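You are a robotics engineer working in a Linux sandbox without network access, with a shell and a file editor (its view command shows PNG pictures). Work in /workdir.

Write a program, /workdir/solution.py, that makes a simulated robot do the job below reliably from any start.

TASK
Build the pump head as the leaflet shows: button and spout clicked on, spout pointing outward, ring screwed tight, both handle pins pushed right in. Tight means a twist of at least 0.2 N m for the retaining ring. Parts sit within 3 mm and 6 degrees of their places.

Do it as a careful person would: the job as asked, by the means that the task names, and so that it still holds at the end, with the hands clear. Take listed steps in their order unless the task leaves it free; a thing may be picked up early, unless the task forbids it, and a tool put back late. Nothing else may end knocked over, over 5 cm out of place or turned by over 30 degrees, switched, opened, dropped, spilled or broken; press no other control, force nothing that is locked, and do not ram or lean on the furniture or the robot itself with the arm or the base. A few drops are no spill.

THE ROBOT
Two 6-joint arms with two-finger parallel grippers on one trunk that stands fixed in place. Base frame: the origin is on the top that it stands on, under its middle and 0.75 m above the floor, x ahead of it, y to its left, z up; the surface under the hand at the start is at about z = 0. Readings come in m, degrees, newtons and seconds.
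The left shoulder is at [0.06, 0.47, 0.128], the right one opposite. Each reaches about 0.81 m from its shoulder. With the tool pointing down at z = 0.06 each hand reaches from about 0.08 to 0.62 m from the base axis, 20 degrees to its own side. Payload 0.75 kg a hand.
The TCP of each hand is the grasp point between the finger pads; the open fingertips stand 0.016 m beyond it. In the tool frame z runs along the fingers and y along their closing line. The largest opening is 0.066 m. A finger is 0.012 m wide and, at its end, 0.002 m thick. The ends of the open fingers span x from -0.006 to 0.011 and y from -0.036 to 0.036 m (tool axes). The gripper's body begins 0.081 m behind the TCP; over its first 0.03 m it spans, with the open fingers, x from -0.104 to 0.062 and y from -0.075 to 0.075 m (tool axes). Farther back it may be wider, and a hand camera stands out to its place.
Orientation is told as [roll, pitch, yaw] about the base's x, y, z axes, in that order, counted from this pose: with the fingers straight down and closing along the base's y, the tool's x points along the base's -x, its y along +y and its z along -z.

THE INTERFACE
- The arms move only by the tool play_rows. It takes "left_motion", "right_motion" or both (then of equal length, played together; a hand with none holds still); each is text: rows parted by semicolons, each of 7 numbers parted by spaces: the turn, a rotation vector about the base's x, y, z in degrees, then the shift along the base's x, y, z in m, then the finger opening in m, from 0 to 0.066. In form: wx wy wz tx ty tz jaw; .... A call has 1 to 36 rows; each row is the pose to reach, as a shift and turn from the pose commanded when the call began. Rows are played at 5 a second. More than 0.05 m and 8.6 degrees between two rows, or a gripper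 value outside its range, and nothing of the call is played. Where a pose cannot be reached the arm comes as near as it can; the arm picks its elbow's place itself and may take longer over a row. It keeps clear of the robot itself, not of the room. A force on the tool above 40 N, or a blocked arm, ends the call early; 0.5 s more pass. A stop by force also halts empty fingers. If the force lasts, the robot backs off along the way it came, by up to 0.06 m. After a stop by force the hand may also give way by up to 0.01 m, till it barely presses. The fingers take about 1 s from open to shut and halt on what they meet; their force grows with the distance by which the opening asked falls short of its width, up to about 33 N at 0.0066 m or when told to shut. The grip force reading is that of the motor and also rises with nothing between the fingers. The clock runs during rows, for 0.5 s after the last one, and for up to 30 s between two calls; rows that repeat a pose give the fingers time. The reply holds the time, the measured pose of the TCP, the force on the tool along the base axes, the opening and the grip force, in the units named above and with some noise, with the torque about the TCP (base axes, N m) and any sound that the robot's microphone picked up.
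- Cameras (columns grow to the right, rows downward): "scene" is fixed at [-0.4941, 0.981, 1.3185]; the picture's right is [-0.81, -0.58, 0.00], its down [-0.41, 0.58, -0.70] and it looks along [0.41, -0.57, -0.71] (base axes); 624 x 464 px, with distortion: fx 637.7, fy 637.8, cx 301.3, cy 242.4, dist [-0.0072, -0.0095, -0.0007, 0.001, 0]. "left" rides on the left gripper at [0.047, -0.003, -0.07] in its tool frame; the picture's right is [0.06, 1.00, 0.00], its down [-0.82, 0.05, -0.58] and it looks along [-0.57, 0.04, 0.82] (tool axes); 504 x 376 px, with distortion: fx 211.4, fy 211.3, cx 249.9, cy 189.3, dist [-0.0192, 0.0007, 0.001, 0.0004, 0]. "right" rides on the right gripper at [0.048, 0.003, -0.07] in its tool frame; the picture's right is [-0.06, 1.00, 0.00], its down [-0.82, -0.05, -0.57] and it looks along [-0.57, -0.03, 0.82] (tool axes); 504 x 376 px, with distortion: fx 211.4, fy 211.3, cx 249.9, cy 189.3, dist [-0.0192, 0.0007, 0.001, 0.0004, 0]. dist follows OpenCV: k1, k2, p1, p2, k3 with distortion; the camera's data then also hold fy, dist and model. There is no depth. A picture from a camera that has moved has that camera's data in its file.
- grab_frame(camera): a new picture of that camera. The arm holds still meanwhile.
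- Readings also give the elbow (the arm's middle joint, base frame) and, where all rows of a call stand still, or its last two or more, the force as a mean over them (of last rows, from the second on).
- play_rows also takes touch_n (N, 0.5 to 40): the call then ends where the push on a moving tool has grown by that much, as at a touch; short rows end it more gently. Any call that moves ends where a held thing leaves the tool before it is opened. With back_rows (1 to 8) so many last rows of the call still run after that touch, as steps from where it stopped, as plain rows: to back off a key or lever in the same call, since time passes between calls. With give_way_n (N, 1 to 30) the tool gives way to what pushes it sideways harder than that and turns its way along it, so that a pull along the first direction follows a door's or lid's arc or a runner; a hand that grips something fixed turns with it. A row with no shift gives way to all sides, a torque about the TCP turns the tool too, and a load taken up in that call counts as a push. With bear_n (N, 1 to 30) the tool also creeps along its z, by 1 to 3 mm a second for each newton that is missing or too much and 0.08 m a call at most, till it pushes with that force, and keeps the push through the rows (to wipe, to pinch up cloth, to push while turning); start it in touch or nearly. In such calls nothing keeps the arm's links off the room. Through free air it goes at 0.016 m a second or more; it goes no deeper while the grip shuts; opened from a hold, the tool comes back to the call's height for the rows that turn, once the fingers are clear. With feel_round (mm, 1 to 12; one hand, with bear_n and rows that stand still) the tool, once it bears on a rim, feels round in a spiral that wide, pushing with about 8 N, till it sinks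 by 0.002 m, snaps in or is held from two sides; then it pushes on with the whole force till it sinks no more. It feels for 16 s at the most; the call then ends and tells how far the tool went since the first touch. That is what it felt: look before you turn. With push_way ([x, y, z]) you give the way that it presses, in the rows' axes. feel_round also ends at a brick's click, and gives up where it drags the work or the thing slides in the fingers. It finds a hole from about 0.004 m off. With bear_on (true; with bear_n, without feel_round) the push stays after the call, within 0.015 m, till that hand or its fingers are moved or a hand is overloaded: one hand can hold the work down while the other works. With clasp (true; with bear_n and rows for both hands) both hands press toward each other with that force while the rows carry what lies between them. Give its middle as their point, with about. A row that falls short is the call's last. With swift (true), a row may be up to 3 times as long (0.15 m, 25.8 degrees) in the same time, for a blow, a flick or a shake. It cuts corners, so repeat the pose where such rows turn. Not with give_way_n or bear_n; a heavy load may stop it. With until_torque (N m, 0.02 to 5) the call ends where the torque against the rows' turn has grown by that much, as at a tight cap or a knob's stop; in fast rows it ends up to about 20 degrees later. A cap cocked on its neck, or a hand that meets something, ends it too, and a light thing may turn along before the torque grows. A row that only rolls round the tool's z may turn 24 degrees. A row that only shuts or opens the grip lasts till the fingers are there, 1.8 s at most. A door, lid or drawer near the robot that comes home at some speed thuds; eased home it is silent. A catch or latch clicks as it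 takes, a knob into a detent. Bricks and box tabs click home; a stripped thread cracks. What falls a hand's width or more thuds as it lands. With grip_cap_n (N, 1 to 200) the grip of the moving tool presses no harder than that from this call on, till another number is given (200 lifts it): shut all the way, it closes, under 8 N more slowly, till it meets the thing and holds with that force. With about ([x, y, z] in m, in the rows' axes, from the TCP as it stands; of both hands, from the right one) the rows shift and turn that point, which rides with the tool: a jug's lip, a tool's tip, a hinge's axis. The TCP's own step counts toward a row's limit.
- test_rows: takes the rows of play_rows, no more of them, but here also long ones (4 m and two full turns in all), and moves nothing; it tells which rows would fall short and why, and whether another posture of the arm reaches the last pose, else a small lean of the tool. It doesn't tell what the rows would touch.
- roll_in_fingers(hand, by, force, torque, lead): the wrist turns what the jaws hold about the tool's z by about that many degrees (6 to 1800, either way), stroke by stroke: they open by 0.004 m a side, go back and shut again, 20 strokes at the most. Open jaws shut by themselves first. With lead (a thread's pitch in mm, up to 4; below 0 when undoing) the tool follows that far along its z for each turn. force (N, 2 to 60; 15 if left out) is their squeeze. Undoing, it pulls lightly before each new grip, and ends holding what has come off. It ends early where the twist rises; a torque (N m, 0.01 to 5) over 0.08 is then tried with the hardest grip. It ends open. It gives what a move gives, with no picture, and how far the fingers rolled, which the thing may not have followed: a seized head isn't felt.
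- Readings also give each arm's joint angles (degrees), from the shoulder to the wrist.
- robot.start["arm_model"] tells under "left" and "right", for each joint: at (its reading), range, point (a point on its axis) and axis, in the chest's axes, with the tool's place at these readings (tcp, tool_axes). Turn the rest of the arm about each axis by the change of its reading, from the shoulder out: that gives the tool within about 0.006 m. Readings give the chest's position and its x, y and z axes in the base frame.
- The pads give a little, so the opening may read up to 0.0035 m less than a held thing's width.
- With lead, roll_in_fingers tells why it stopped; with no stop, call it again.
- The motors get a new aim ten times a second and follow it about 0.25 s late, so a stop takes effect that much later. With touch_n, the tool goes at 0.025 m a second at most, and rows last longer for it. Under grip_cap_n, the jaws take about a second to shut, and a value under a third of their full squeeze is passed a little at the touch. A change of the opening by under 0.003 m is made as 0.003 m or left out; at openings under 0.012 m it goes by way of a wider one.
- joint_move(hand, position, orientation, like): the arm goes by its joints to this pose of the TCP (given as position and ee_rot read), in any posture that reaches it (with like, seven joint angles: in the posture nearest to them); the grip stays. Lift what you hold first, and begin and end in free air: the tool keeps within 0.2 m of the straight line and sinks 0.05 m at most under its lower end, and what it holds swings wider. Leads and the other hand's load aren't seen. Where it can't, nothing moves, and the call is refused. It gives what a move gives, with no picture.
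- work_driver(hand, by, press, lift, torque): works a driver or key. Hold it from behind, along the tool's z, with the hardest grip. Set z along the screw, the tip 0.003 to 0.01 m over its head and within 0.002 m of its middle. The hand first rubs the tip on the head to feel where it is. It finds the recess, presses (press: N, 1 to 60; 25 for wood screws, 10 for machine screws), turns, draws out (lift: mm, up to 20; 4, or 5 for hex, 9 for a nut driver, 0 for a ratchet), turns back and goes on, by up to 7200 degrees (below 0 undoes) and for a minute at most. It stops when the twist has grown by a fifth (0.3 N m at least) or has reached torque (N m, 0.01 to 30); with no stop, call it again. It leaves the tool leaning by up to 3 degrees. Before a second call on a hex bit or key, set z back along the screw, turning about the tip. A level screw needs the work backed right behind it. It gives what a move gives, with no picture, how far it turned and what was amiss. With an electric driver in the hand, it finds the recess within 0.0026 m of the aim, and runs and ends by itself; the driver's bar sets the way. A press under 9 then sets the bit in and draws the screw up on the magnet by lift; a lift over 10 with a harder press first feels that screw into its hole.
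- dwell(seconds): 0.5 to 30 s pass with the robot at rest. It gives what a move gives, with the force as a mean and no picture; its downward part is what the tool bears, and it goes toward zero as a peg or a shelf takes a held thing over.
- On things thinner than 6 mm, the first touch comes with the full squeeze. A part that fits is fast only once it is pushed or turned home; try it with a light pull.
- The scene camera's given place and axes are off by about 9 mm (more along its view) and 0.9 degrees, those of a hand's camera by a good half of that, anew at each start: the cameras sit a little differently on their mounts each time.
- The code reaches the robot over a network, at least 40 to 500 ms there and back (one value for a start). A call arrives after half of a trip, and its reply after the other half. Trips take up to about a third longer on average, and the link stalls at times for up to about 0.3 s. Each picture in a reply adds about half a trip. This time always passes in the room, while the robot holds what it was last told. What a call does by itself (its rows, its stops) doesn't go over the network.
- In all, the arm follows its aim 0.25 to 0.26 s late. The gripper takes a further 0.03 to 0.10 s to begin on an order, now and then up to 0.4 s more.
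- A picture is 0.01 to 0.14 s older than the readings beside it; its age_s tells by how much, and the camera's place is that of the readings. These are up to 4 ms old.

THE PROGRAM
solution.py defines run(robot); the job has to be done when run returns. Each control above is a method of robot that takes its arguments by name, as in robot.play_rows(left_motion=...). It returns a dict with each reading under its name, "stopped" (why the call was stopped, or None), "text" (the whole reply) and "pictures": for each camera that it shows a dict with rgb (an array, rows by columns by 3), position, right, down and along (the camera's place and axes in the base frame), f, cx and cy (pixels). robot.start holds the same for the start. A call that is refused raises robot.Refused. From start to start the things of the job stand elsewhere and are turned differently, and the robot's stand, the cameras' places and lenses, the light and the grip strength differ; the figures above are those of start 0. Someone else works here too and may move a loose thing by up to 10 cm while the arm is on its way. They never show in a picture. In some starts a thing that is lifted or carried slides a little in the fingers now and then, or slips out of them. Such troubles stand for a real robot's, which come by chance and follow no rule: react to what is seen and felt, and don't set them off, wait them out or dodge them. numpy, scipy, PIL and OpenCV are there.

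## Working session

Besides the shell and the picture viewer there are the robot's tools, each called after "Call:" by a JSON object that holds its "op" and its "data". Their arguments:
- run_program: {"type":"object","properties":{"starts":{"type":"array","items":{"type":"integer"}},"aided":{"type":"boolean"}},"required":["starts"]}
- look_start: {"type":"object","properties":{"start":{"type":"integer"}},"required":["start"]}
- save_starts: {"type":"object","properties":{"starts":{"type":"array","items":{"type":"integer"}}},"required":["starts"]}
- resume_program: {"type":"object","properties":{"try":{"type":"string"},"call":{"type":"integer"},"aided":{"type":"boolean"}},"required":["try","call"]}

Start 0 reads:
clock: 0.0
left_position: [0.3324, 0.1229, 0.2232]
left_ee_rot: [0.5, 0.4, -0.1]
left_contact_force: [0.2, -0.5, 0.4]
left_torque: [0.03, 0.03, -0.05]
left_gripper_width: 0.066
left_grip_force: 0.0
left_joint angles: [51.9, 17.0, 0.0, 68.2, 0.0, 95.5, 51.8]
left_elbow: [0.1491, 0.3559, 0.398]
right_position: [0.3637, -0.2064, 0.2236]
right_ee_rot: [-0.5, 0.5, 0.0]
right_contact_force: [0.8, -0.3, 0.4]
right_torque: [-0.02, 0.01, -0.01]
right_gripper_width: 0.066
right_grip_force: 0.1
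right_joint angles: [40.9, 8.8, 0.0, 79.7, 0.0, 92.3, 40.9]
right_elbow: [0.139, -0.4011, 0.4151]
chest position: [0.0001, -0.0001, 0.128]
chest axes: [[1.0, -0.0002, 0.0], [0.0002, 1.0, 0.0], [0.0, 0.0, 1.0]]
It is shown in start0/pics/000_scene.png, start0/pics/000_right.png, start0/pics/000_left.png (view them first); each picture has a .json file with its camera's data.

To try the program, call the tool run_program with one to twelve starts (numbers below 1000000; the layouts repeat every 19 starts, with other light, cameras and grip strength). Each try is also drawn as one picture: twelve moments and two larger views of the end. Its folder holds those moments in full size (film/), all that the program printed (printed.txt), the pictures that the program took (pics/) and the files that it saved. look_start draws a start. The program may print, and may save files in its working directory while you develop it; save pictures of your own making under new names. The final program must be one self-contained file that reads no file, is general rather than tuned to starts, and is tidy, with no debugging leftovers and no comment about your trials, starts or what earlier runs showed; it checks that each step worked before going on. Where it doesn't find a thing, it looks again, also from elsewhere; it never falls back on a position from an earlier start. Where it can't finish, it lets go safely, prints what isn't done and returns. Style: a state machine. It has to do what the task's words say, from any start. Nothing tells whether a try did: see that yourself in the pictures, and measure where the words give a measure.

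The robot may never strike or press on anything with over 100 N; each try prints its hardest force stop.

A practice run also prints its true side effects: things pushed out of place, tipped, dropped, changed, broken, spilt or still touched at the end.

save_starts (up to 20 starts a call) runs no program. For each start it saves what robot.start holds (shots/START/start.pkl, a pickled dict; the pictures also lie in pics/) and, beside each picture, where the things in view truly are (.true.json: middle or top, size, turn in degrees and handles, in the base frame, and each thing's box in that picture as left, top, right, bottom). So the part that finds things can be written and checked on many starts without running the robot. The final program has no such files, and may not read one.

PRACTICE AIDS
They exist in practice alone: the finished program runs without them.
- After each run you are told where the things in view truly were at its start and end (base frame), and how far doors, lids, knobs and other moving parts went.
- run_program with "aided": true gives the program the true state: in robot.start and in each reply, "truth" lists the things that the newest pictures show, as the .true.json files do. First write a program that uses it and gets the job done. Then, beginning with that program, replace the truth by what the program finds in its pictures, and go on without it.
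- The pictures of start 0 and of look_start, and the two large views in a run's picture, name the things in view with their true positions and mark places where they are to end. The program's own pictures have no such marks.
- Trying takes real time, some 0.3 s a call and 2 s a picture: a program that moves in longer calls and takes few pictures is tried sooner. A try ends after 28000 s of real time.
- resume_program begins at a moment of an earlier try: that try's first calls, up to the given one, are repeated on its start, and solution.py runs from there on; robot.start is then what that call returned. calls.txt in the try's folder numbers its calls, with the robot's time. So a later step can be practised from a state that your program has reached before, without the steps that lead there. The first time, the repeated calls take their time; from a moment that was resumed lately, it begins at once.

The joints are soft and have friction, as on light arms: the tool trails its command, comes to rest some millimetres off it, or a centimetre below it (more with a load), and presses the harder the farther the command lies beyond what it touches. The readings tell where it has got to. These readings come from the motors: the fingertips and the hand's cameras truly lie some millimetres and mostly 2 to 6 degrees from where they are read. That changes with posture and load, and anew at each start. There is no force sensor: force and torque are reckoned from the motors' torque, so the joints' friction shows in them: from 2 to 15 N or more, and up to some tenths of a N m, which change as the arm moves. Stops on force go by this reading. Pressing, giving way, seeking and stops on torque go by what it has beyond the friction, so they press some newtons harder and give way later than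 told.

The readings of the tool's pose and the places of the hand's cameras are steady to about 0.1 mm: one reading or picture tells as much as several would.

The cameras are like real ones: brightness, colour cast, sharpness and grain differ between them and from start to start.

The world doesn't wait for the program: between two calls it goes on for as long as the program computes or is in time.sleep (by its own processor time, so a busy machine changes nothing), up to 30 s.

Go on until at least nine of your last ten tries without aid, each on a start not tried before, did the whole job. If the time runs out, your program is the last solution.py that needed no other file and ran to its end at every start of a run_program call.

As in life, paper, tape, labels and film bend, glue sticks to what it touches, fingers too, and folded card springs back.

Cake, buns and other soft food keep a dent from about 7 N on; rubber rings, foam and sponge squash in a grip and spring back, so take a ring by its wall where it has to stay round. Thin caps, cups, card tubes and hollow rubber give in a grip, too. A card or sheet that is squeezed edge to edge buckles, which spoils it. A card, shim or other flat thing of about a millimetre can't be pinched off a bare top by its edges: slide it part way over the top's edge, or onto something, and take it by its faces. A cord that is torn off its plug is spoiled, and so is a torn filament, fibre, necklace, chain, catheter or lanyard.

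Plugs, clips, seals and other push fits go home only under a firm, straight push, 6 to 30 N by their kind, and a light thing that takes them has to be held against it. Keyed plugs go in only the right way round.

```bash
cd /workdir; ls -laR . | head -50; cat start0/pics/*.json; nproc; free -g; python3 -c "import cv2, scipy, numpy; print(cv2.__version__, scipy.__version__, numpy.__version__)"
```

```text
.:
total 16
drwxr-xr-x  4 agent agent 4096 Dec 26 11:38 .
drwxr-xr-x 22 root  root  4096 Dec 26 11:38 ..
drwxr-xr-x  2 agent agent 4096 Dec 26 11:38 pics
drwxr-xr-x  3 agent agent 4096 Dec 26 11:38 start0

./pics:
total 8
drwxr-xr-x 2 agent agent 4096 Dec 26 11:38 .
drwxr-xr-x 4 agent agent 4096 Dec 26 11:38 ..

./start0:
total 12
drwxr-xr-x 3 agent agent 4096 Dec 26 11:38 .
drwxr-xr-x 4 agent agent 4096 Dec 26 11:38 ..
drwxr-xr-x 2 agent agent 4096 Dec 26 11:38 pics

./start0/pics:
total 1008
drwxr-xr-x 2 agent agent   4096 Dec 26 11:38 .
drwxr-xr-x 3 agent agent   4096 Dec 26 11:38 ..
-rw-r--r-- 1 agent agent    275 Jan  1  1970 000_left.json
-rw-r--r-- 1 agent agent 294840 Jan  1  1970 000_left.png
-rw-r--r-- 1 agent agent    278 Jan  1  1970 000_right.json
-rw-r--r-- 1 agent agent 278014 Jan  1  1970 000_right.png
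-rw-r--r-- 1 agent agent    278 Jan  1  1970 000_scene.json
-rw-r--r-- 1 agent agent 435298 Jan  1  1970 000_scene.png
{"position": [0.2867, 0.1201, 0.2935], "right": [-0.0591, 0.9982, 0.0095], "down": [0.8201, 0.0431, 0.5707], "along": [0.5692, 0.0415, -0.8211], "f": 211.4, "cx": 249.9, "cy": 189.3, "fy": 211.3, "dist": [-0.0192, 0.0007, 0.001, 0.0004, 0], "model": "radial", "age_s": 0.073}{"position": [0.3169, -0.2034, 0.2937], "right": [0.0601, 0.9981, -0.0087], "down": [0.8216, -0.0445, 0.5683], "along": [0.5669, -0.0413, -0.8228], "f": 211.4, "cx": 249.9, "cy": 189.3, "fy": 211.3, "dist": [-0.0192, 0.0007, 0.001, 0.0004, 0], "model": "radial", "age_s": 0.083}{"position": [-0.4941, 0.981, 1.3185], "right": [-0.8141, -0.5807, 0.0], "down": [-0.4138, 0.5802, -0.7015], "along": [0.4074, -0.5711, -0.7127], "f": 637.7, "cx": 301.3, "cy": 242.4, "fy": 637.8, "dist": [-0.0072, -0.0095, -0.0007, 0.001, 0], "model": "radial", "age_s": 0.092}2
               total        used        free      shared  buff/cache   available
Mem:               3           0           3           0           0           3
Swap:              0           0           0
4.12.0 1.16.1 2.3.5
```

View /workdir/start0/pics/000_scene.png

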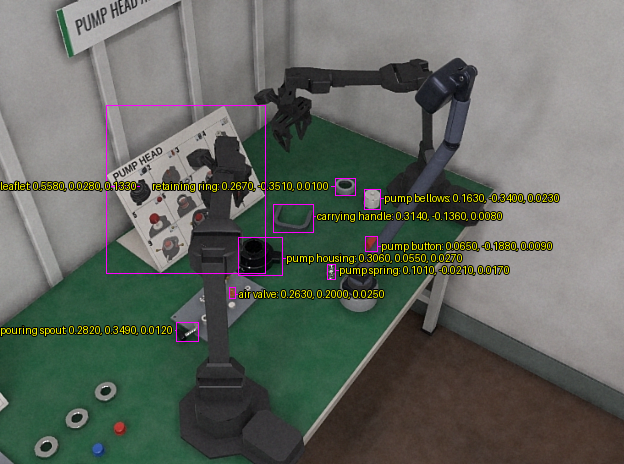

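View /workdir/start0/pics/000_right.png

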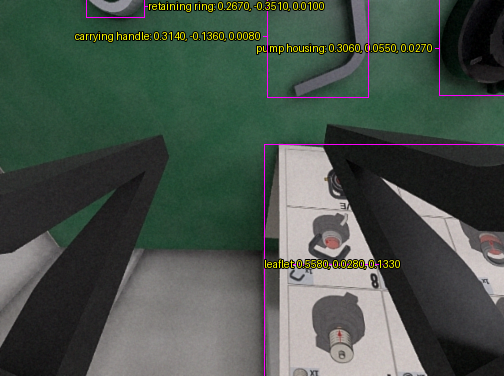

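View /workdir/start0/pics/000_left.png

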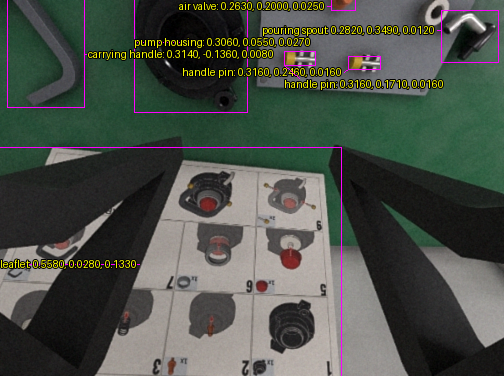

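Call:
{"op": "save_starts", "data": {"starts": [0,1,2,3,4,5,6,7,8,9,10,11,12,13,14,15,16,17,18]}}

```text
shots/0: start.pkl, pics/000_scene.true.json, pics/000_right.true.json, pics/000_left.true.json
shots/1: start.pkl, pics/000_scene.true.json, pics/000_right.true.json, pics/000_left.true.json
shots/2: start.pkl, pics/000_scene.true.json, pics/000_right.true.json, pics/000_left.true.json
shots/3: start.pkl, pics/000_scene.true.json, pics/000_right.true.json, pics/000_left.true.json
shots/4: start.pkl, pics/000_scene.true.json, pics/000_right.true.json, pics/000_left.true.json
shots/5: start.pkl, pics/000_scene.true.json, pics/000_right.true.json, pics/000_left.true.json
shots/6: start.pkl, pics/000_scene.true.json, pics/000_right.true.json, pics/000_left.true.json
shots/7: start.pkl, pics/000_scene.true.json, pics/000_right.true.json, pics/000_left.true.json
shots/8: start.pkl, pics/000_scene.true.json, pics/000_right.true.json, pics/000_left.true.json
shots/9: start.pkl, pics/000_scene.true.json, pics/000_right.true.json, pics/000_left.true.json
shots/10: start.pkl, pics/000_scene.true.json, pics/000_right.true.json, pics/000_left.true.json
shots/11: start.pkl, pics/000_scene.true.json, pics/000_right.true.json, pics/000_left.true.json
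shots/12: start.pkl, pics/000_scene.true.json, pics/000_right.true.json, pics/000_left.true.json
shots/13: start.pkl, pics/000_scene.true.json, pics/000_right.true.json, pics/000_left.true.json
shots/14: start.pkl, pics/000_scene.true.json, pics/000_right.true.json, pics/000_left.true.json
shots/15: start.pkl, pics/000_scene.true.json, pics/000_right.true.json, pics/000_left.true.json
shots/16: start.pkl, pics/000_scene.true.json, pics/000_right.true.json, pics/000_left.true.json
shots/17: start.pkl, pics/000_scene.true.json, pics/000_right.true.json, pics/000_left.true.json
shots/18: start.pkl, pics/000_scene.true.json, pics/000_right.true.json, pics/000_left.true.json
```

Call:
{"op": "look_start", "data": {"start": 1}}

```text
clock: 0.0
left_position: [0.3043, 0.1824, 0.2834]
left_ee_rot: [0.5, 0.4, -0.1]
left_contact_force: [-0.1, -0.2, -0.6]
left_torque: [-0.03, 0.02, 0.0]
left_gripper_width: 0.0659
left_grip_force: 0.0
left_joint angles: [49.7, 5.1, 0.0, 73.0, 0.0, 102.6, 49.5]
left_elbow: [0.116, 0.4041, 0.4219]
right_position: [0.3455, -0.0784, 0.2222]
right_ee_rot: [-0.6, 0.5, 0.1]
right_contact_force: [-0.6, -1.1, -0.3]
right_torque: [0.02, -0.06, 0.01]
right_gripper_width: 0.0659
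right_grip_force: 0.0
right_joint angles: [53.9, 27.9, 0.0, 51.2, 0.1, 101.7, 53.8]
right_elbow: [0.1741, -0.3141, 0.3651]
chest position: [0.0001, -0.0, 0.1282]
chest axes: [[1.0, -0.0002, 0.0], [0.0002, 1.0, 0.0], [0.0, 0.0, 1.0]]
pictures: runs/002_start1/pics/000_scene.png, runs/002_start1/pics/000_right.png, runs/002_start1/pics/000_left.png
```

```bash
cd /workdir; ls shots/0 shots/0/pics; for f in shots/0/pics/*.true.json; do echo $f; cat $f; echo; done; python3 -c "
import pickle
d=pickle.load(open('shots/0/start.pkl','rb'))
for k,v in d.items():
    if k=='pictures':
        for c,p in v.items(): print(c,{a:(b if a!='rgb' else b.shape) for a,b in p.items()})
    else: print(k,repr(v))
"
```

```text
shots/0:
pics
start.pkl

shots/0/pics:
000_left.json
000_left.png
000_left.true.json
000_right.json
000_right.png
000_right.true.json
000_scene.json
000_scene.png
000_scene.true.json
shots/0/pics/000_left.true.json
{"time_s": 0.0, "things": [{"name": "pump housing", "centre": [0.306, 0.055, 0.027], "size": [0.112, 0.151, 0.054], "yaw": 120.0, "tilt": 0, "foot_top_z": [0.0, 0.054], "box": [134, -7, 247, 112]}, {"name": "air valve", "centre": [0.263, 0.2, 0.025], "size": [0.016, 0.016, 0.034], "yaw": -98.0, "tilt": 0, "foot_top_z": [0.008, 0.042], "box": [331, -6, 355, 10]}, {"name": "pump spring", "centre": [0.101, -0.021, 0.017], "size": [0.024, 0.023, 0.034], "yaw": 37.0, "tilt": 0, "foot_top_z": [0.0, 0.034]}, {"name": "pump bellows", "centre": [0.163, -0.34, 0.023], "size": [0.048, 0.048, 0.046], "yaw": 129.0, "tilt": 0, "foot_top_z": [0.0, 0.046]}, {"name": "carrying handle", "centre": [0.314, -0.136, 0.008], "size": [0.108, 0.086, 0.015], "yaw": 21.0, "tilt": 0, "foot_top_z": [0.0, 0.015], "box": [7, -4, 84, 107]}, {"name": "handle pin", "centre": [0.316, 0.246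, 0.016], "size": [0.013, 0.013, 0.035], "yaw": 93.0, "tilt": 91, "foot_top_z": [0.01, 0.023], "box": [348, 56, 380, 69]}, {"name": "handle pin", "centre": [0.316, 0.171, 0.016], "size": [0.013, 0.013, 0.035], "yaw": 93.0, "tilt": 91, "foot_top_z": [0.01, 0.023], "box": [284, 51, 315, 65]}, {"name": "pump button", "centre": [0.065, -0.188, 0.009], "size": [0.048, 0.048, 0.018], "yaw": 158.0, "tilt": 0, "foot_top_z": [0.0, 0.018]}, {"name": "retaining ring", "centre": [0.267, -0.351, 0.01], "size": [0.061, 0.061, 0.019], "yaw": 32.0, "tilt": 0, "foot_top_z": [0.0, 0.019]}, {"name": "pouring spout", "centre": [0.282, 0.349, 0.012], "size": [0.018, 0.06, 0.035], "yaw": 70.0, "tilt": 90, "foot_top_z": [-0.001, 0.025], "box": [441, 10, 498, 62]}, {"name": "leaflet", "centre": [0.558, 0.028, 0.133], "size": [0.42, 0.193, 0.265], "yaw": -95.0, "tilt": 0, "foot_top_z": [0.0, 0.265], "box": [-9, 147, 341, 386]}]}
shots/0/pics/000_right.true.json
{"time_s": 0.0, "things": [{"name": "pump housing", "centre": [0.306, 0.055, 0.027], "size": [0.112, 0.151, 0.054], "yaw": 120.0, "tilt": 0, "foot_top_z": [0.0, 0.054], "box": [439, -4, 509, 95]}, {"name": "air valve", "centre": [0.263, 0.2, 0.025], "size": [0.016, 0.016, 0.034], "yaw": -98.0, "tilt": 0, "foot_top_z": [0.008, 0.042]}, {"name": "pump spring", "centre": [0.101, -0.021, 0.017], "size": [0.024, 0.023, 0.034], "yaw": 37.0, "tilt": 0, "foot_top_z": [0.0, 0.034]}, {"name": "pump bellows", "centre": [0.163, -0.34, 0.023], "size": [0.048, 0.048, 0.046], "yaw": 129.0, "tilt": 0, "foot_top_z": [0.0, 0.046]}, {"name": "carrying handle", "centre": [0.314, -0.136, 0.008], "size": [0.108, 0.086, 0.015], "yaw": 21.0, "tilt": 0, "foot_top_z": [0.0, 0.015], "box": [267, -7, 368, 97]}, {"name": "handle pin", "centre": [0.316, 0.246, 0.016],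 "size": [0.013, 0.013, 0.035], "yaw": 93.0, "tilt": 91, "foot_top_z": [0.01, 0.023]}, {"name": "handle pin", "centre": [0.316, 0.171, 0.016], "size": [0.013, 0.013, 0.035], "yaw": 93.0, "tilt": 91, "foot_top_z": [0.01, 0.023]}, {"name": "pump button", "centre": [0.065, -0.188, 0.009], "size": [0.048, 0.048, 0.018], "yaw": 158.0, "tilt": 0, "foot_top_z": [0.0, 0.018]}, {"name": "retaining ring", "centre": [0.267, -0.351, 0.01], "size": [0.061, 0.061, 0.019], "yaw": 32.0, "tilt": 0, "foot_top_z": [0.0, 0.019], "box": [86, -6, 144, 17]}, {"name": "pouring spout", "centre": [0.282, 0.349, 0.012], "size": [0.018, 0.06, 0.035], "yaw": 70.0, "tilt": 90, "foot_top_z": [-0.001, 0.025]}, {"name": "leaflet", "centre": [0.558, 0.028, 0.133], "size": [0.42, 0.193, 0.265], "yaw": -95.0, "tilt": 0, "foot_top_z": [0.0, 0.265], "box": [264, 144, 510, 386]}]}
shots/0/pics/000_scene.true.json
{"time_s": 0.0, "things": [{"name": "pump housing", "centre": [0.306, 0.055, 0.027], "size": [0.112, 0.151, 0.054], "yaw": 120.0, "tilt": 0, "foot_top_z": [0.0, 0.054], "box": [238, 237, 282, 275]}, {"name": "air valve", "centre": [0.263, 0.2, 0.025], "size": [0.016, 0.016, 0.034], "yaw": -98.0, "tilt": 0, "foot_top_z": [0.008, 0.042], "box": [229, 287, 235, 298]}, {"name": "pump spring", "centre": [0.101, -0.021, 0.017], "size": [0.024, 0.023, 0.034], "yaw": 37.0, "tilt": 0, "foot_top_z": [0.0, 0.034], "box": [327, 264, 335, 279]}, {"name": "pump bellows", "centre": [0.163, -0.34, 0.023], "size": [0.048, 0.048, 0.046], "yaw": 129.0, "tilt": 0, "foot_top_z": [0.0, 0.046], "box": [364, 189, 380, 209]}, {"name": "carrying handle", "centre": [0.314, -0.136, 0.008], "size": [0.108, 0.086, 0.015], "yaw": 21.0, "tilt": 0, "foot_top_z": [0.0, 0.015], "box": [273, 204, 313, 232]}, {"name": "handle pin", "centre":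 [0.316, 0.246, 0.016], "size": [0.013, 0.013, 0.035], "yaw": 93.0, "tilt": 91, "foot_top_z": [0.01, 0.023]}, {"name": "handle pin", "centre": [0.316, 0.171, 0.016], "size": [0.013, 0.013, 0.035], "yaw": 93.0, "tilt": 91, "foot_top_z": [0.01, 0.023]}, {"name": "pump button", "centre": [0.065, -0.188, 0.009], "size": [0.048, 0.048, 0.018], "yaw": 158.0, "tilt": 0, "foot_top_z": [0.0, 0.018], "box": [365, 236, 377, 251]}, {"name": "retaining ring", "centre": [0.267, -0.351, 0.01], "size": [0.061, 0.061, 0.019], "yaw": 32.0, "tilt": 0, "foot_top_z": [0.0, 0.019], "box": [335, 178, 355, 195]}, {"name": "pouring spout", "centre": [0.282, 0.349, 0.012], "size": [0.018, 0.06, 0.035], "yaw": 70.0, "tilt": 90, "foot_top_z": [-0.001, 0.025], "box": [176, 322, 198, 341]}, {"name": "leaflet", "centre": [0.558, 0.028, 0.133], "size": [0.42, 0.193, 0.265], "yaw": -95.0, "tilt": 0, "foot_top_z": [0.0, 0.265], "box": [106, 105, 265, 273]}]}
stopped None
text 'clock: 0.0\nleft_position: [0.3324, 0.1229, 0.2232]\nleft_ee_rot: [0.5, 0.4, -0.1]\nleft_contact_force: [0.2, -0.5, 0.4]\nleft_torque: [0.03, 0.03, -0.05]\nleft_gripper_width: 0.066\nleft_grip_force: 0.0\nleft_joint angles: [51.9, 17.0, 0.0, 68.2, 0.0, 95.5, 51.8]\nleft_elbow: [0.1491, 0.3559, 0.398]\nright_position: [0.3637, -0.2064, 0.2236]\nright_ee_rot: [-0.5, 0.5, 0.0]\nright_contact_force: [0.8, -0.3, 0.4]\nright_torque: [-0.02, 0.01, -0.01]\nright_gripper_width: 0.066\nright_grip_force: 0.1\nright_joint angles: [40.9, 8.8, 0.0, 79.7, 0.0, 92.3, 40.9]\nright_elbow: [0.139, -0.4011, 0.4151]\nchest position: [0.0001, -0.0001, 0.128]\nchest axes: [[1.0, -0.0002, 0.0], [0.0002, 1.0, 0.0], [0.0, 0.0, 1.0]]'
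clock 0.0
left_position [0.3324, 0.1229, 0.2232]
left_ee_rot [0.5, 0.4, -0.1]
left_contact_force [0.2, -0.5, 0.4]
left_torque [0.03, 0.03, -0.05]
left_gripper_width 0.066
left_grip_force 0.0
left_joint angles [51.9, 17.0, 0.0, 68.2, 0.0, 95.5, 51.8]
left_elbow [0.1491, 0.3559, 0.398]
right_position [0.3637, -0.2064, 0.2236]
right_ee_rot [-0.5, 0.5, 0.0]
right_contact_force [0.8, -0.3, 0.4]
right_torque [-0.02, 0.01, -0.01]
right_gripper_width 0.066
right_grip_force 0.1
right_joint angles [40.9, 8.8, 0.0, 79.7, 0.0, 92.3, 40.9]
right_elbow [0.139, -0.4011, 0.4151]
chest position [0.0001, -0.0001, 0.128]
chest axes [[1.0, -0.0002, 0.0], [0.0002, 1.0, 0.0], [0.0, 0.0, 1.0]]
scene {'position': array([-0.4941,  0.981 ,  1.3185]), 'right': array([-0.8141, -0.5807,  0.    ]), 'down': array([-0.4138,  0.5802, -0.7015]), 'along': array([ 0.4074, -0.5711, -0.7127]), 'f': 637.7, 'cx': 301.3, 'cy': 242.4, 'fy': 637.8, 'dist': array([-0.0072, -0.0095, -0.0007,  0.001 ,  0.    ]), 'model': 'radial', 'age_s': 0.092, 'rgb': (464, 624, 3)}
right {'position': array([ 0.3169, -0.2034,  0.2937]), 'right': array([ 0.0601,  0.9981, -0.0087]), 'down': array([ 0.8216, -0.0445,  0.5683]), 'along': array([ 0.5669, -0.0413, -0.8228]), 'f': 211.4, 'cx': 249.9, 'cy': 189.3, 'fy': 211.3, 'dist': array([-0.0192,  0.0007,  0.001 ,  0.0004,  0.    ]), 'model': 'radial', 'age_s': 0.083, 'rgb': (376, 504, 3)}
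left {'position': array([0.2867, 0.1201, 0.2935]), 'right': array([-0.0591,  0.9982,  0.0095]), 'down': array([0.8201, 0.0431, 0.5707]), 'along': array([ 0.5692,  0.0415, -0.8211]), 'f': 211.4, 'cx': 249.9, 'cy': 189.3, 'fy': 211.3, 'dist': array([-0.0192,  0.0007,  0.001 ,  0.0004,  0.    ]), 'model': 'radial', 'age_s': 0.073, 'rgb': (376, 504, 3)}
arm_model {'left': {'at': [51.87, 16.98, 0.0, 68.16, 0.01, 95.54, 51.77], 'range': [[-175.0, 175.0], [-104.0, 70.0], [0.0, 0.0], [2.0, 178.0], [-175.0, 175.0], [-105.0, 126.0], [-175.0, 175.0]], 'point': [[0.06, 0.47, -0.048], [0.06, 0.47, 0.0], [0.06, 0.47, 0.0], [0.1492, 0.3563, 0.2696], [0.2723, 0.1995, 0.2865], [0.3338, 0.1211, 0.295], [0.333, 0.1221, 0.1903]], 'axis': [[0.0, 0.0, -1.0], [0.7866, 0.6174, 0.0], [0.0, 0.0, 0.0], [0.7866, 0.6174, 0.0], [-0.6152, 0.7838, -0.0848], [0.7866, 0.6174, -0.0002], [0.0075, -0.0092, 0.9999]], 'slides': [False, False, False, False, False, False, False], 'tcp': [0.3324, 0.123, 0.0953], 'tool_axes': [[-1.0, 0.001, 0.0067], [0.0011, 1.0, 0.0092], [-0.0067, 0.0092, -0.9999]]}, 'right': {'at': [40.94, 8.82, 0.0, 79.66, 0.03, 92.27, 40.91], 'range': [[-175.0, 175.0], [-104.0, 70.0], [0.0, 0.0], [2.0, 178.0], [-175.0, 175.0], [-105.0, 126.0], [-175.0, 175.0]], 'point': [[0.06, -0.47, -0.048], [0.06, -0.47, 0.0], [0.06, -0.47, 0.0], [0.1392, -0.4013, 0.2874], [0.2902, -0.2703, 0.2927], [0.3657, -0.2048, 0.2953], [0.3647, -0.2057, 0.1906]], 'axis': [[0.0, 0.0, 1.0], [-0.6552, 0.7554, 0.0], [0.0, 0.0, 0.0], [-0.6552, 0.7554, 0.0], [0.7552, 0.655, 0.0265], [-0.6553, 0.7554, 0.0006], [-0.0103, -0.0081, -0.9999]], 'slides': [False, False, False, False, False, False, False], 'tcp': [0.3638, -0.2064, 0.0956], 'tool_axes': [[-1.0, 0.0004, 0.0095], [0.0003, 1.0, -0.0081], [-0.0095, -0.0081, -0.9999]]}}
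```

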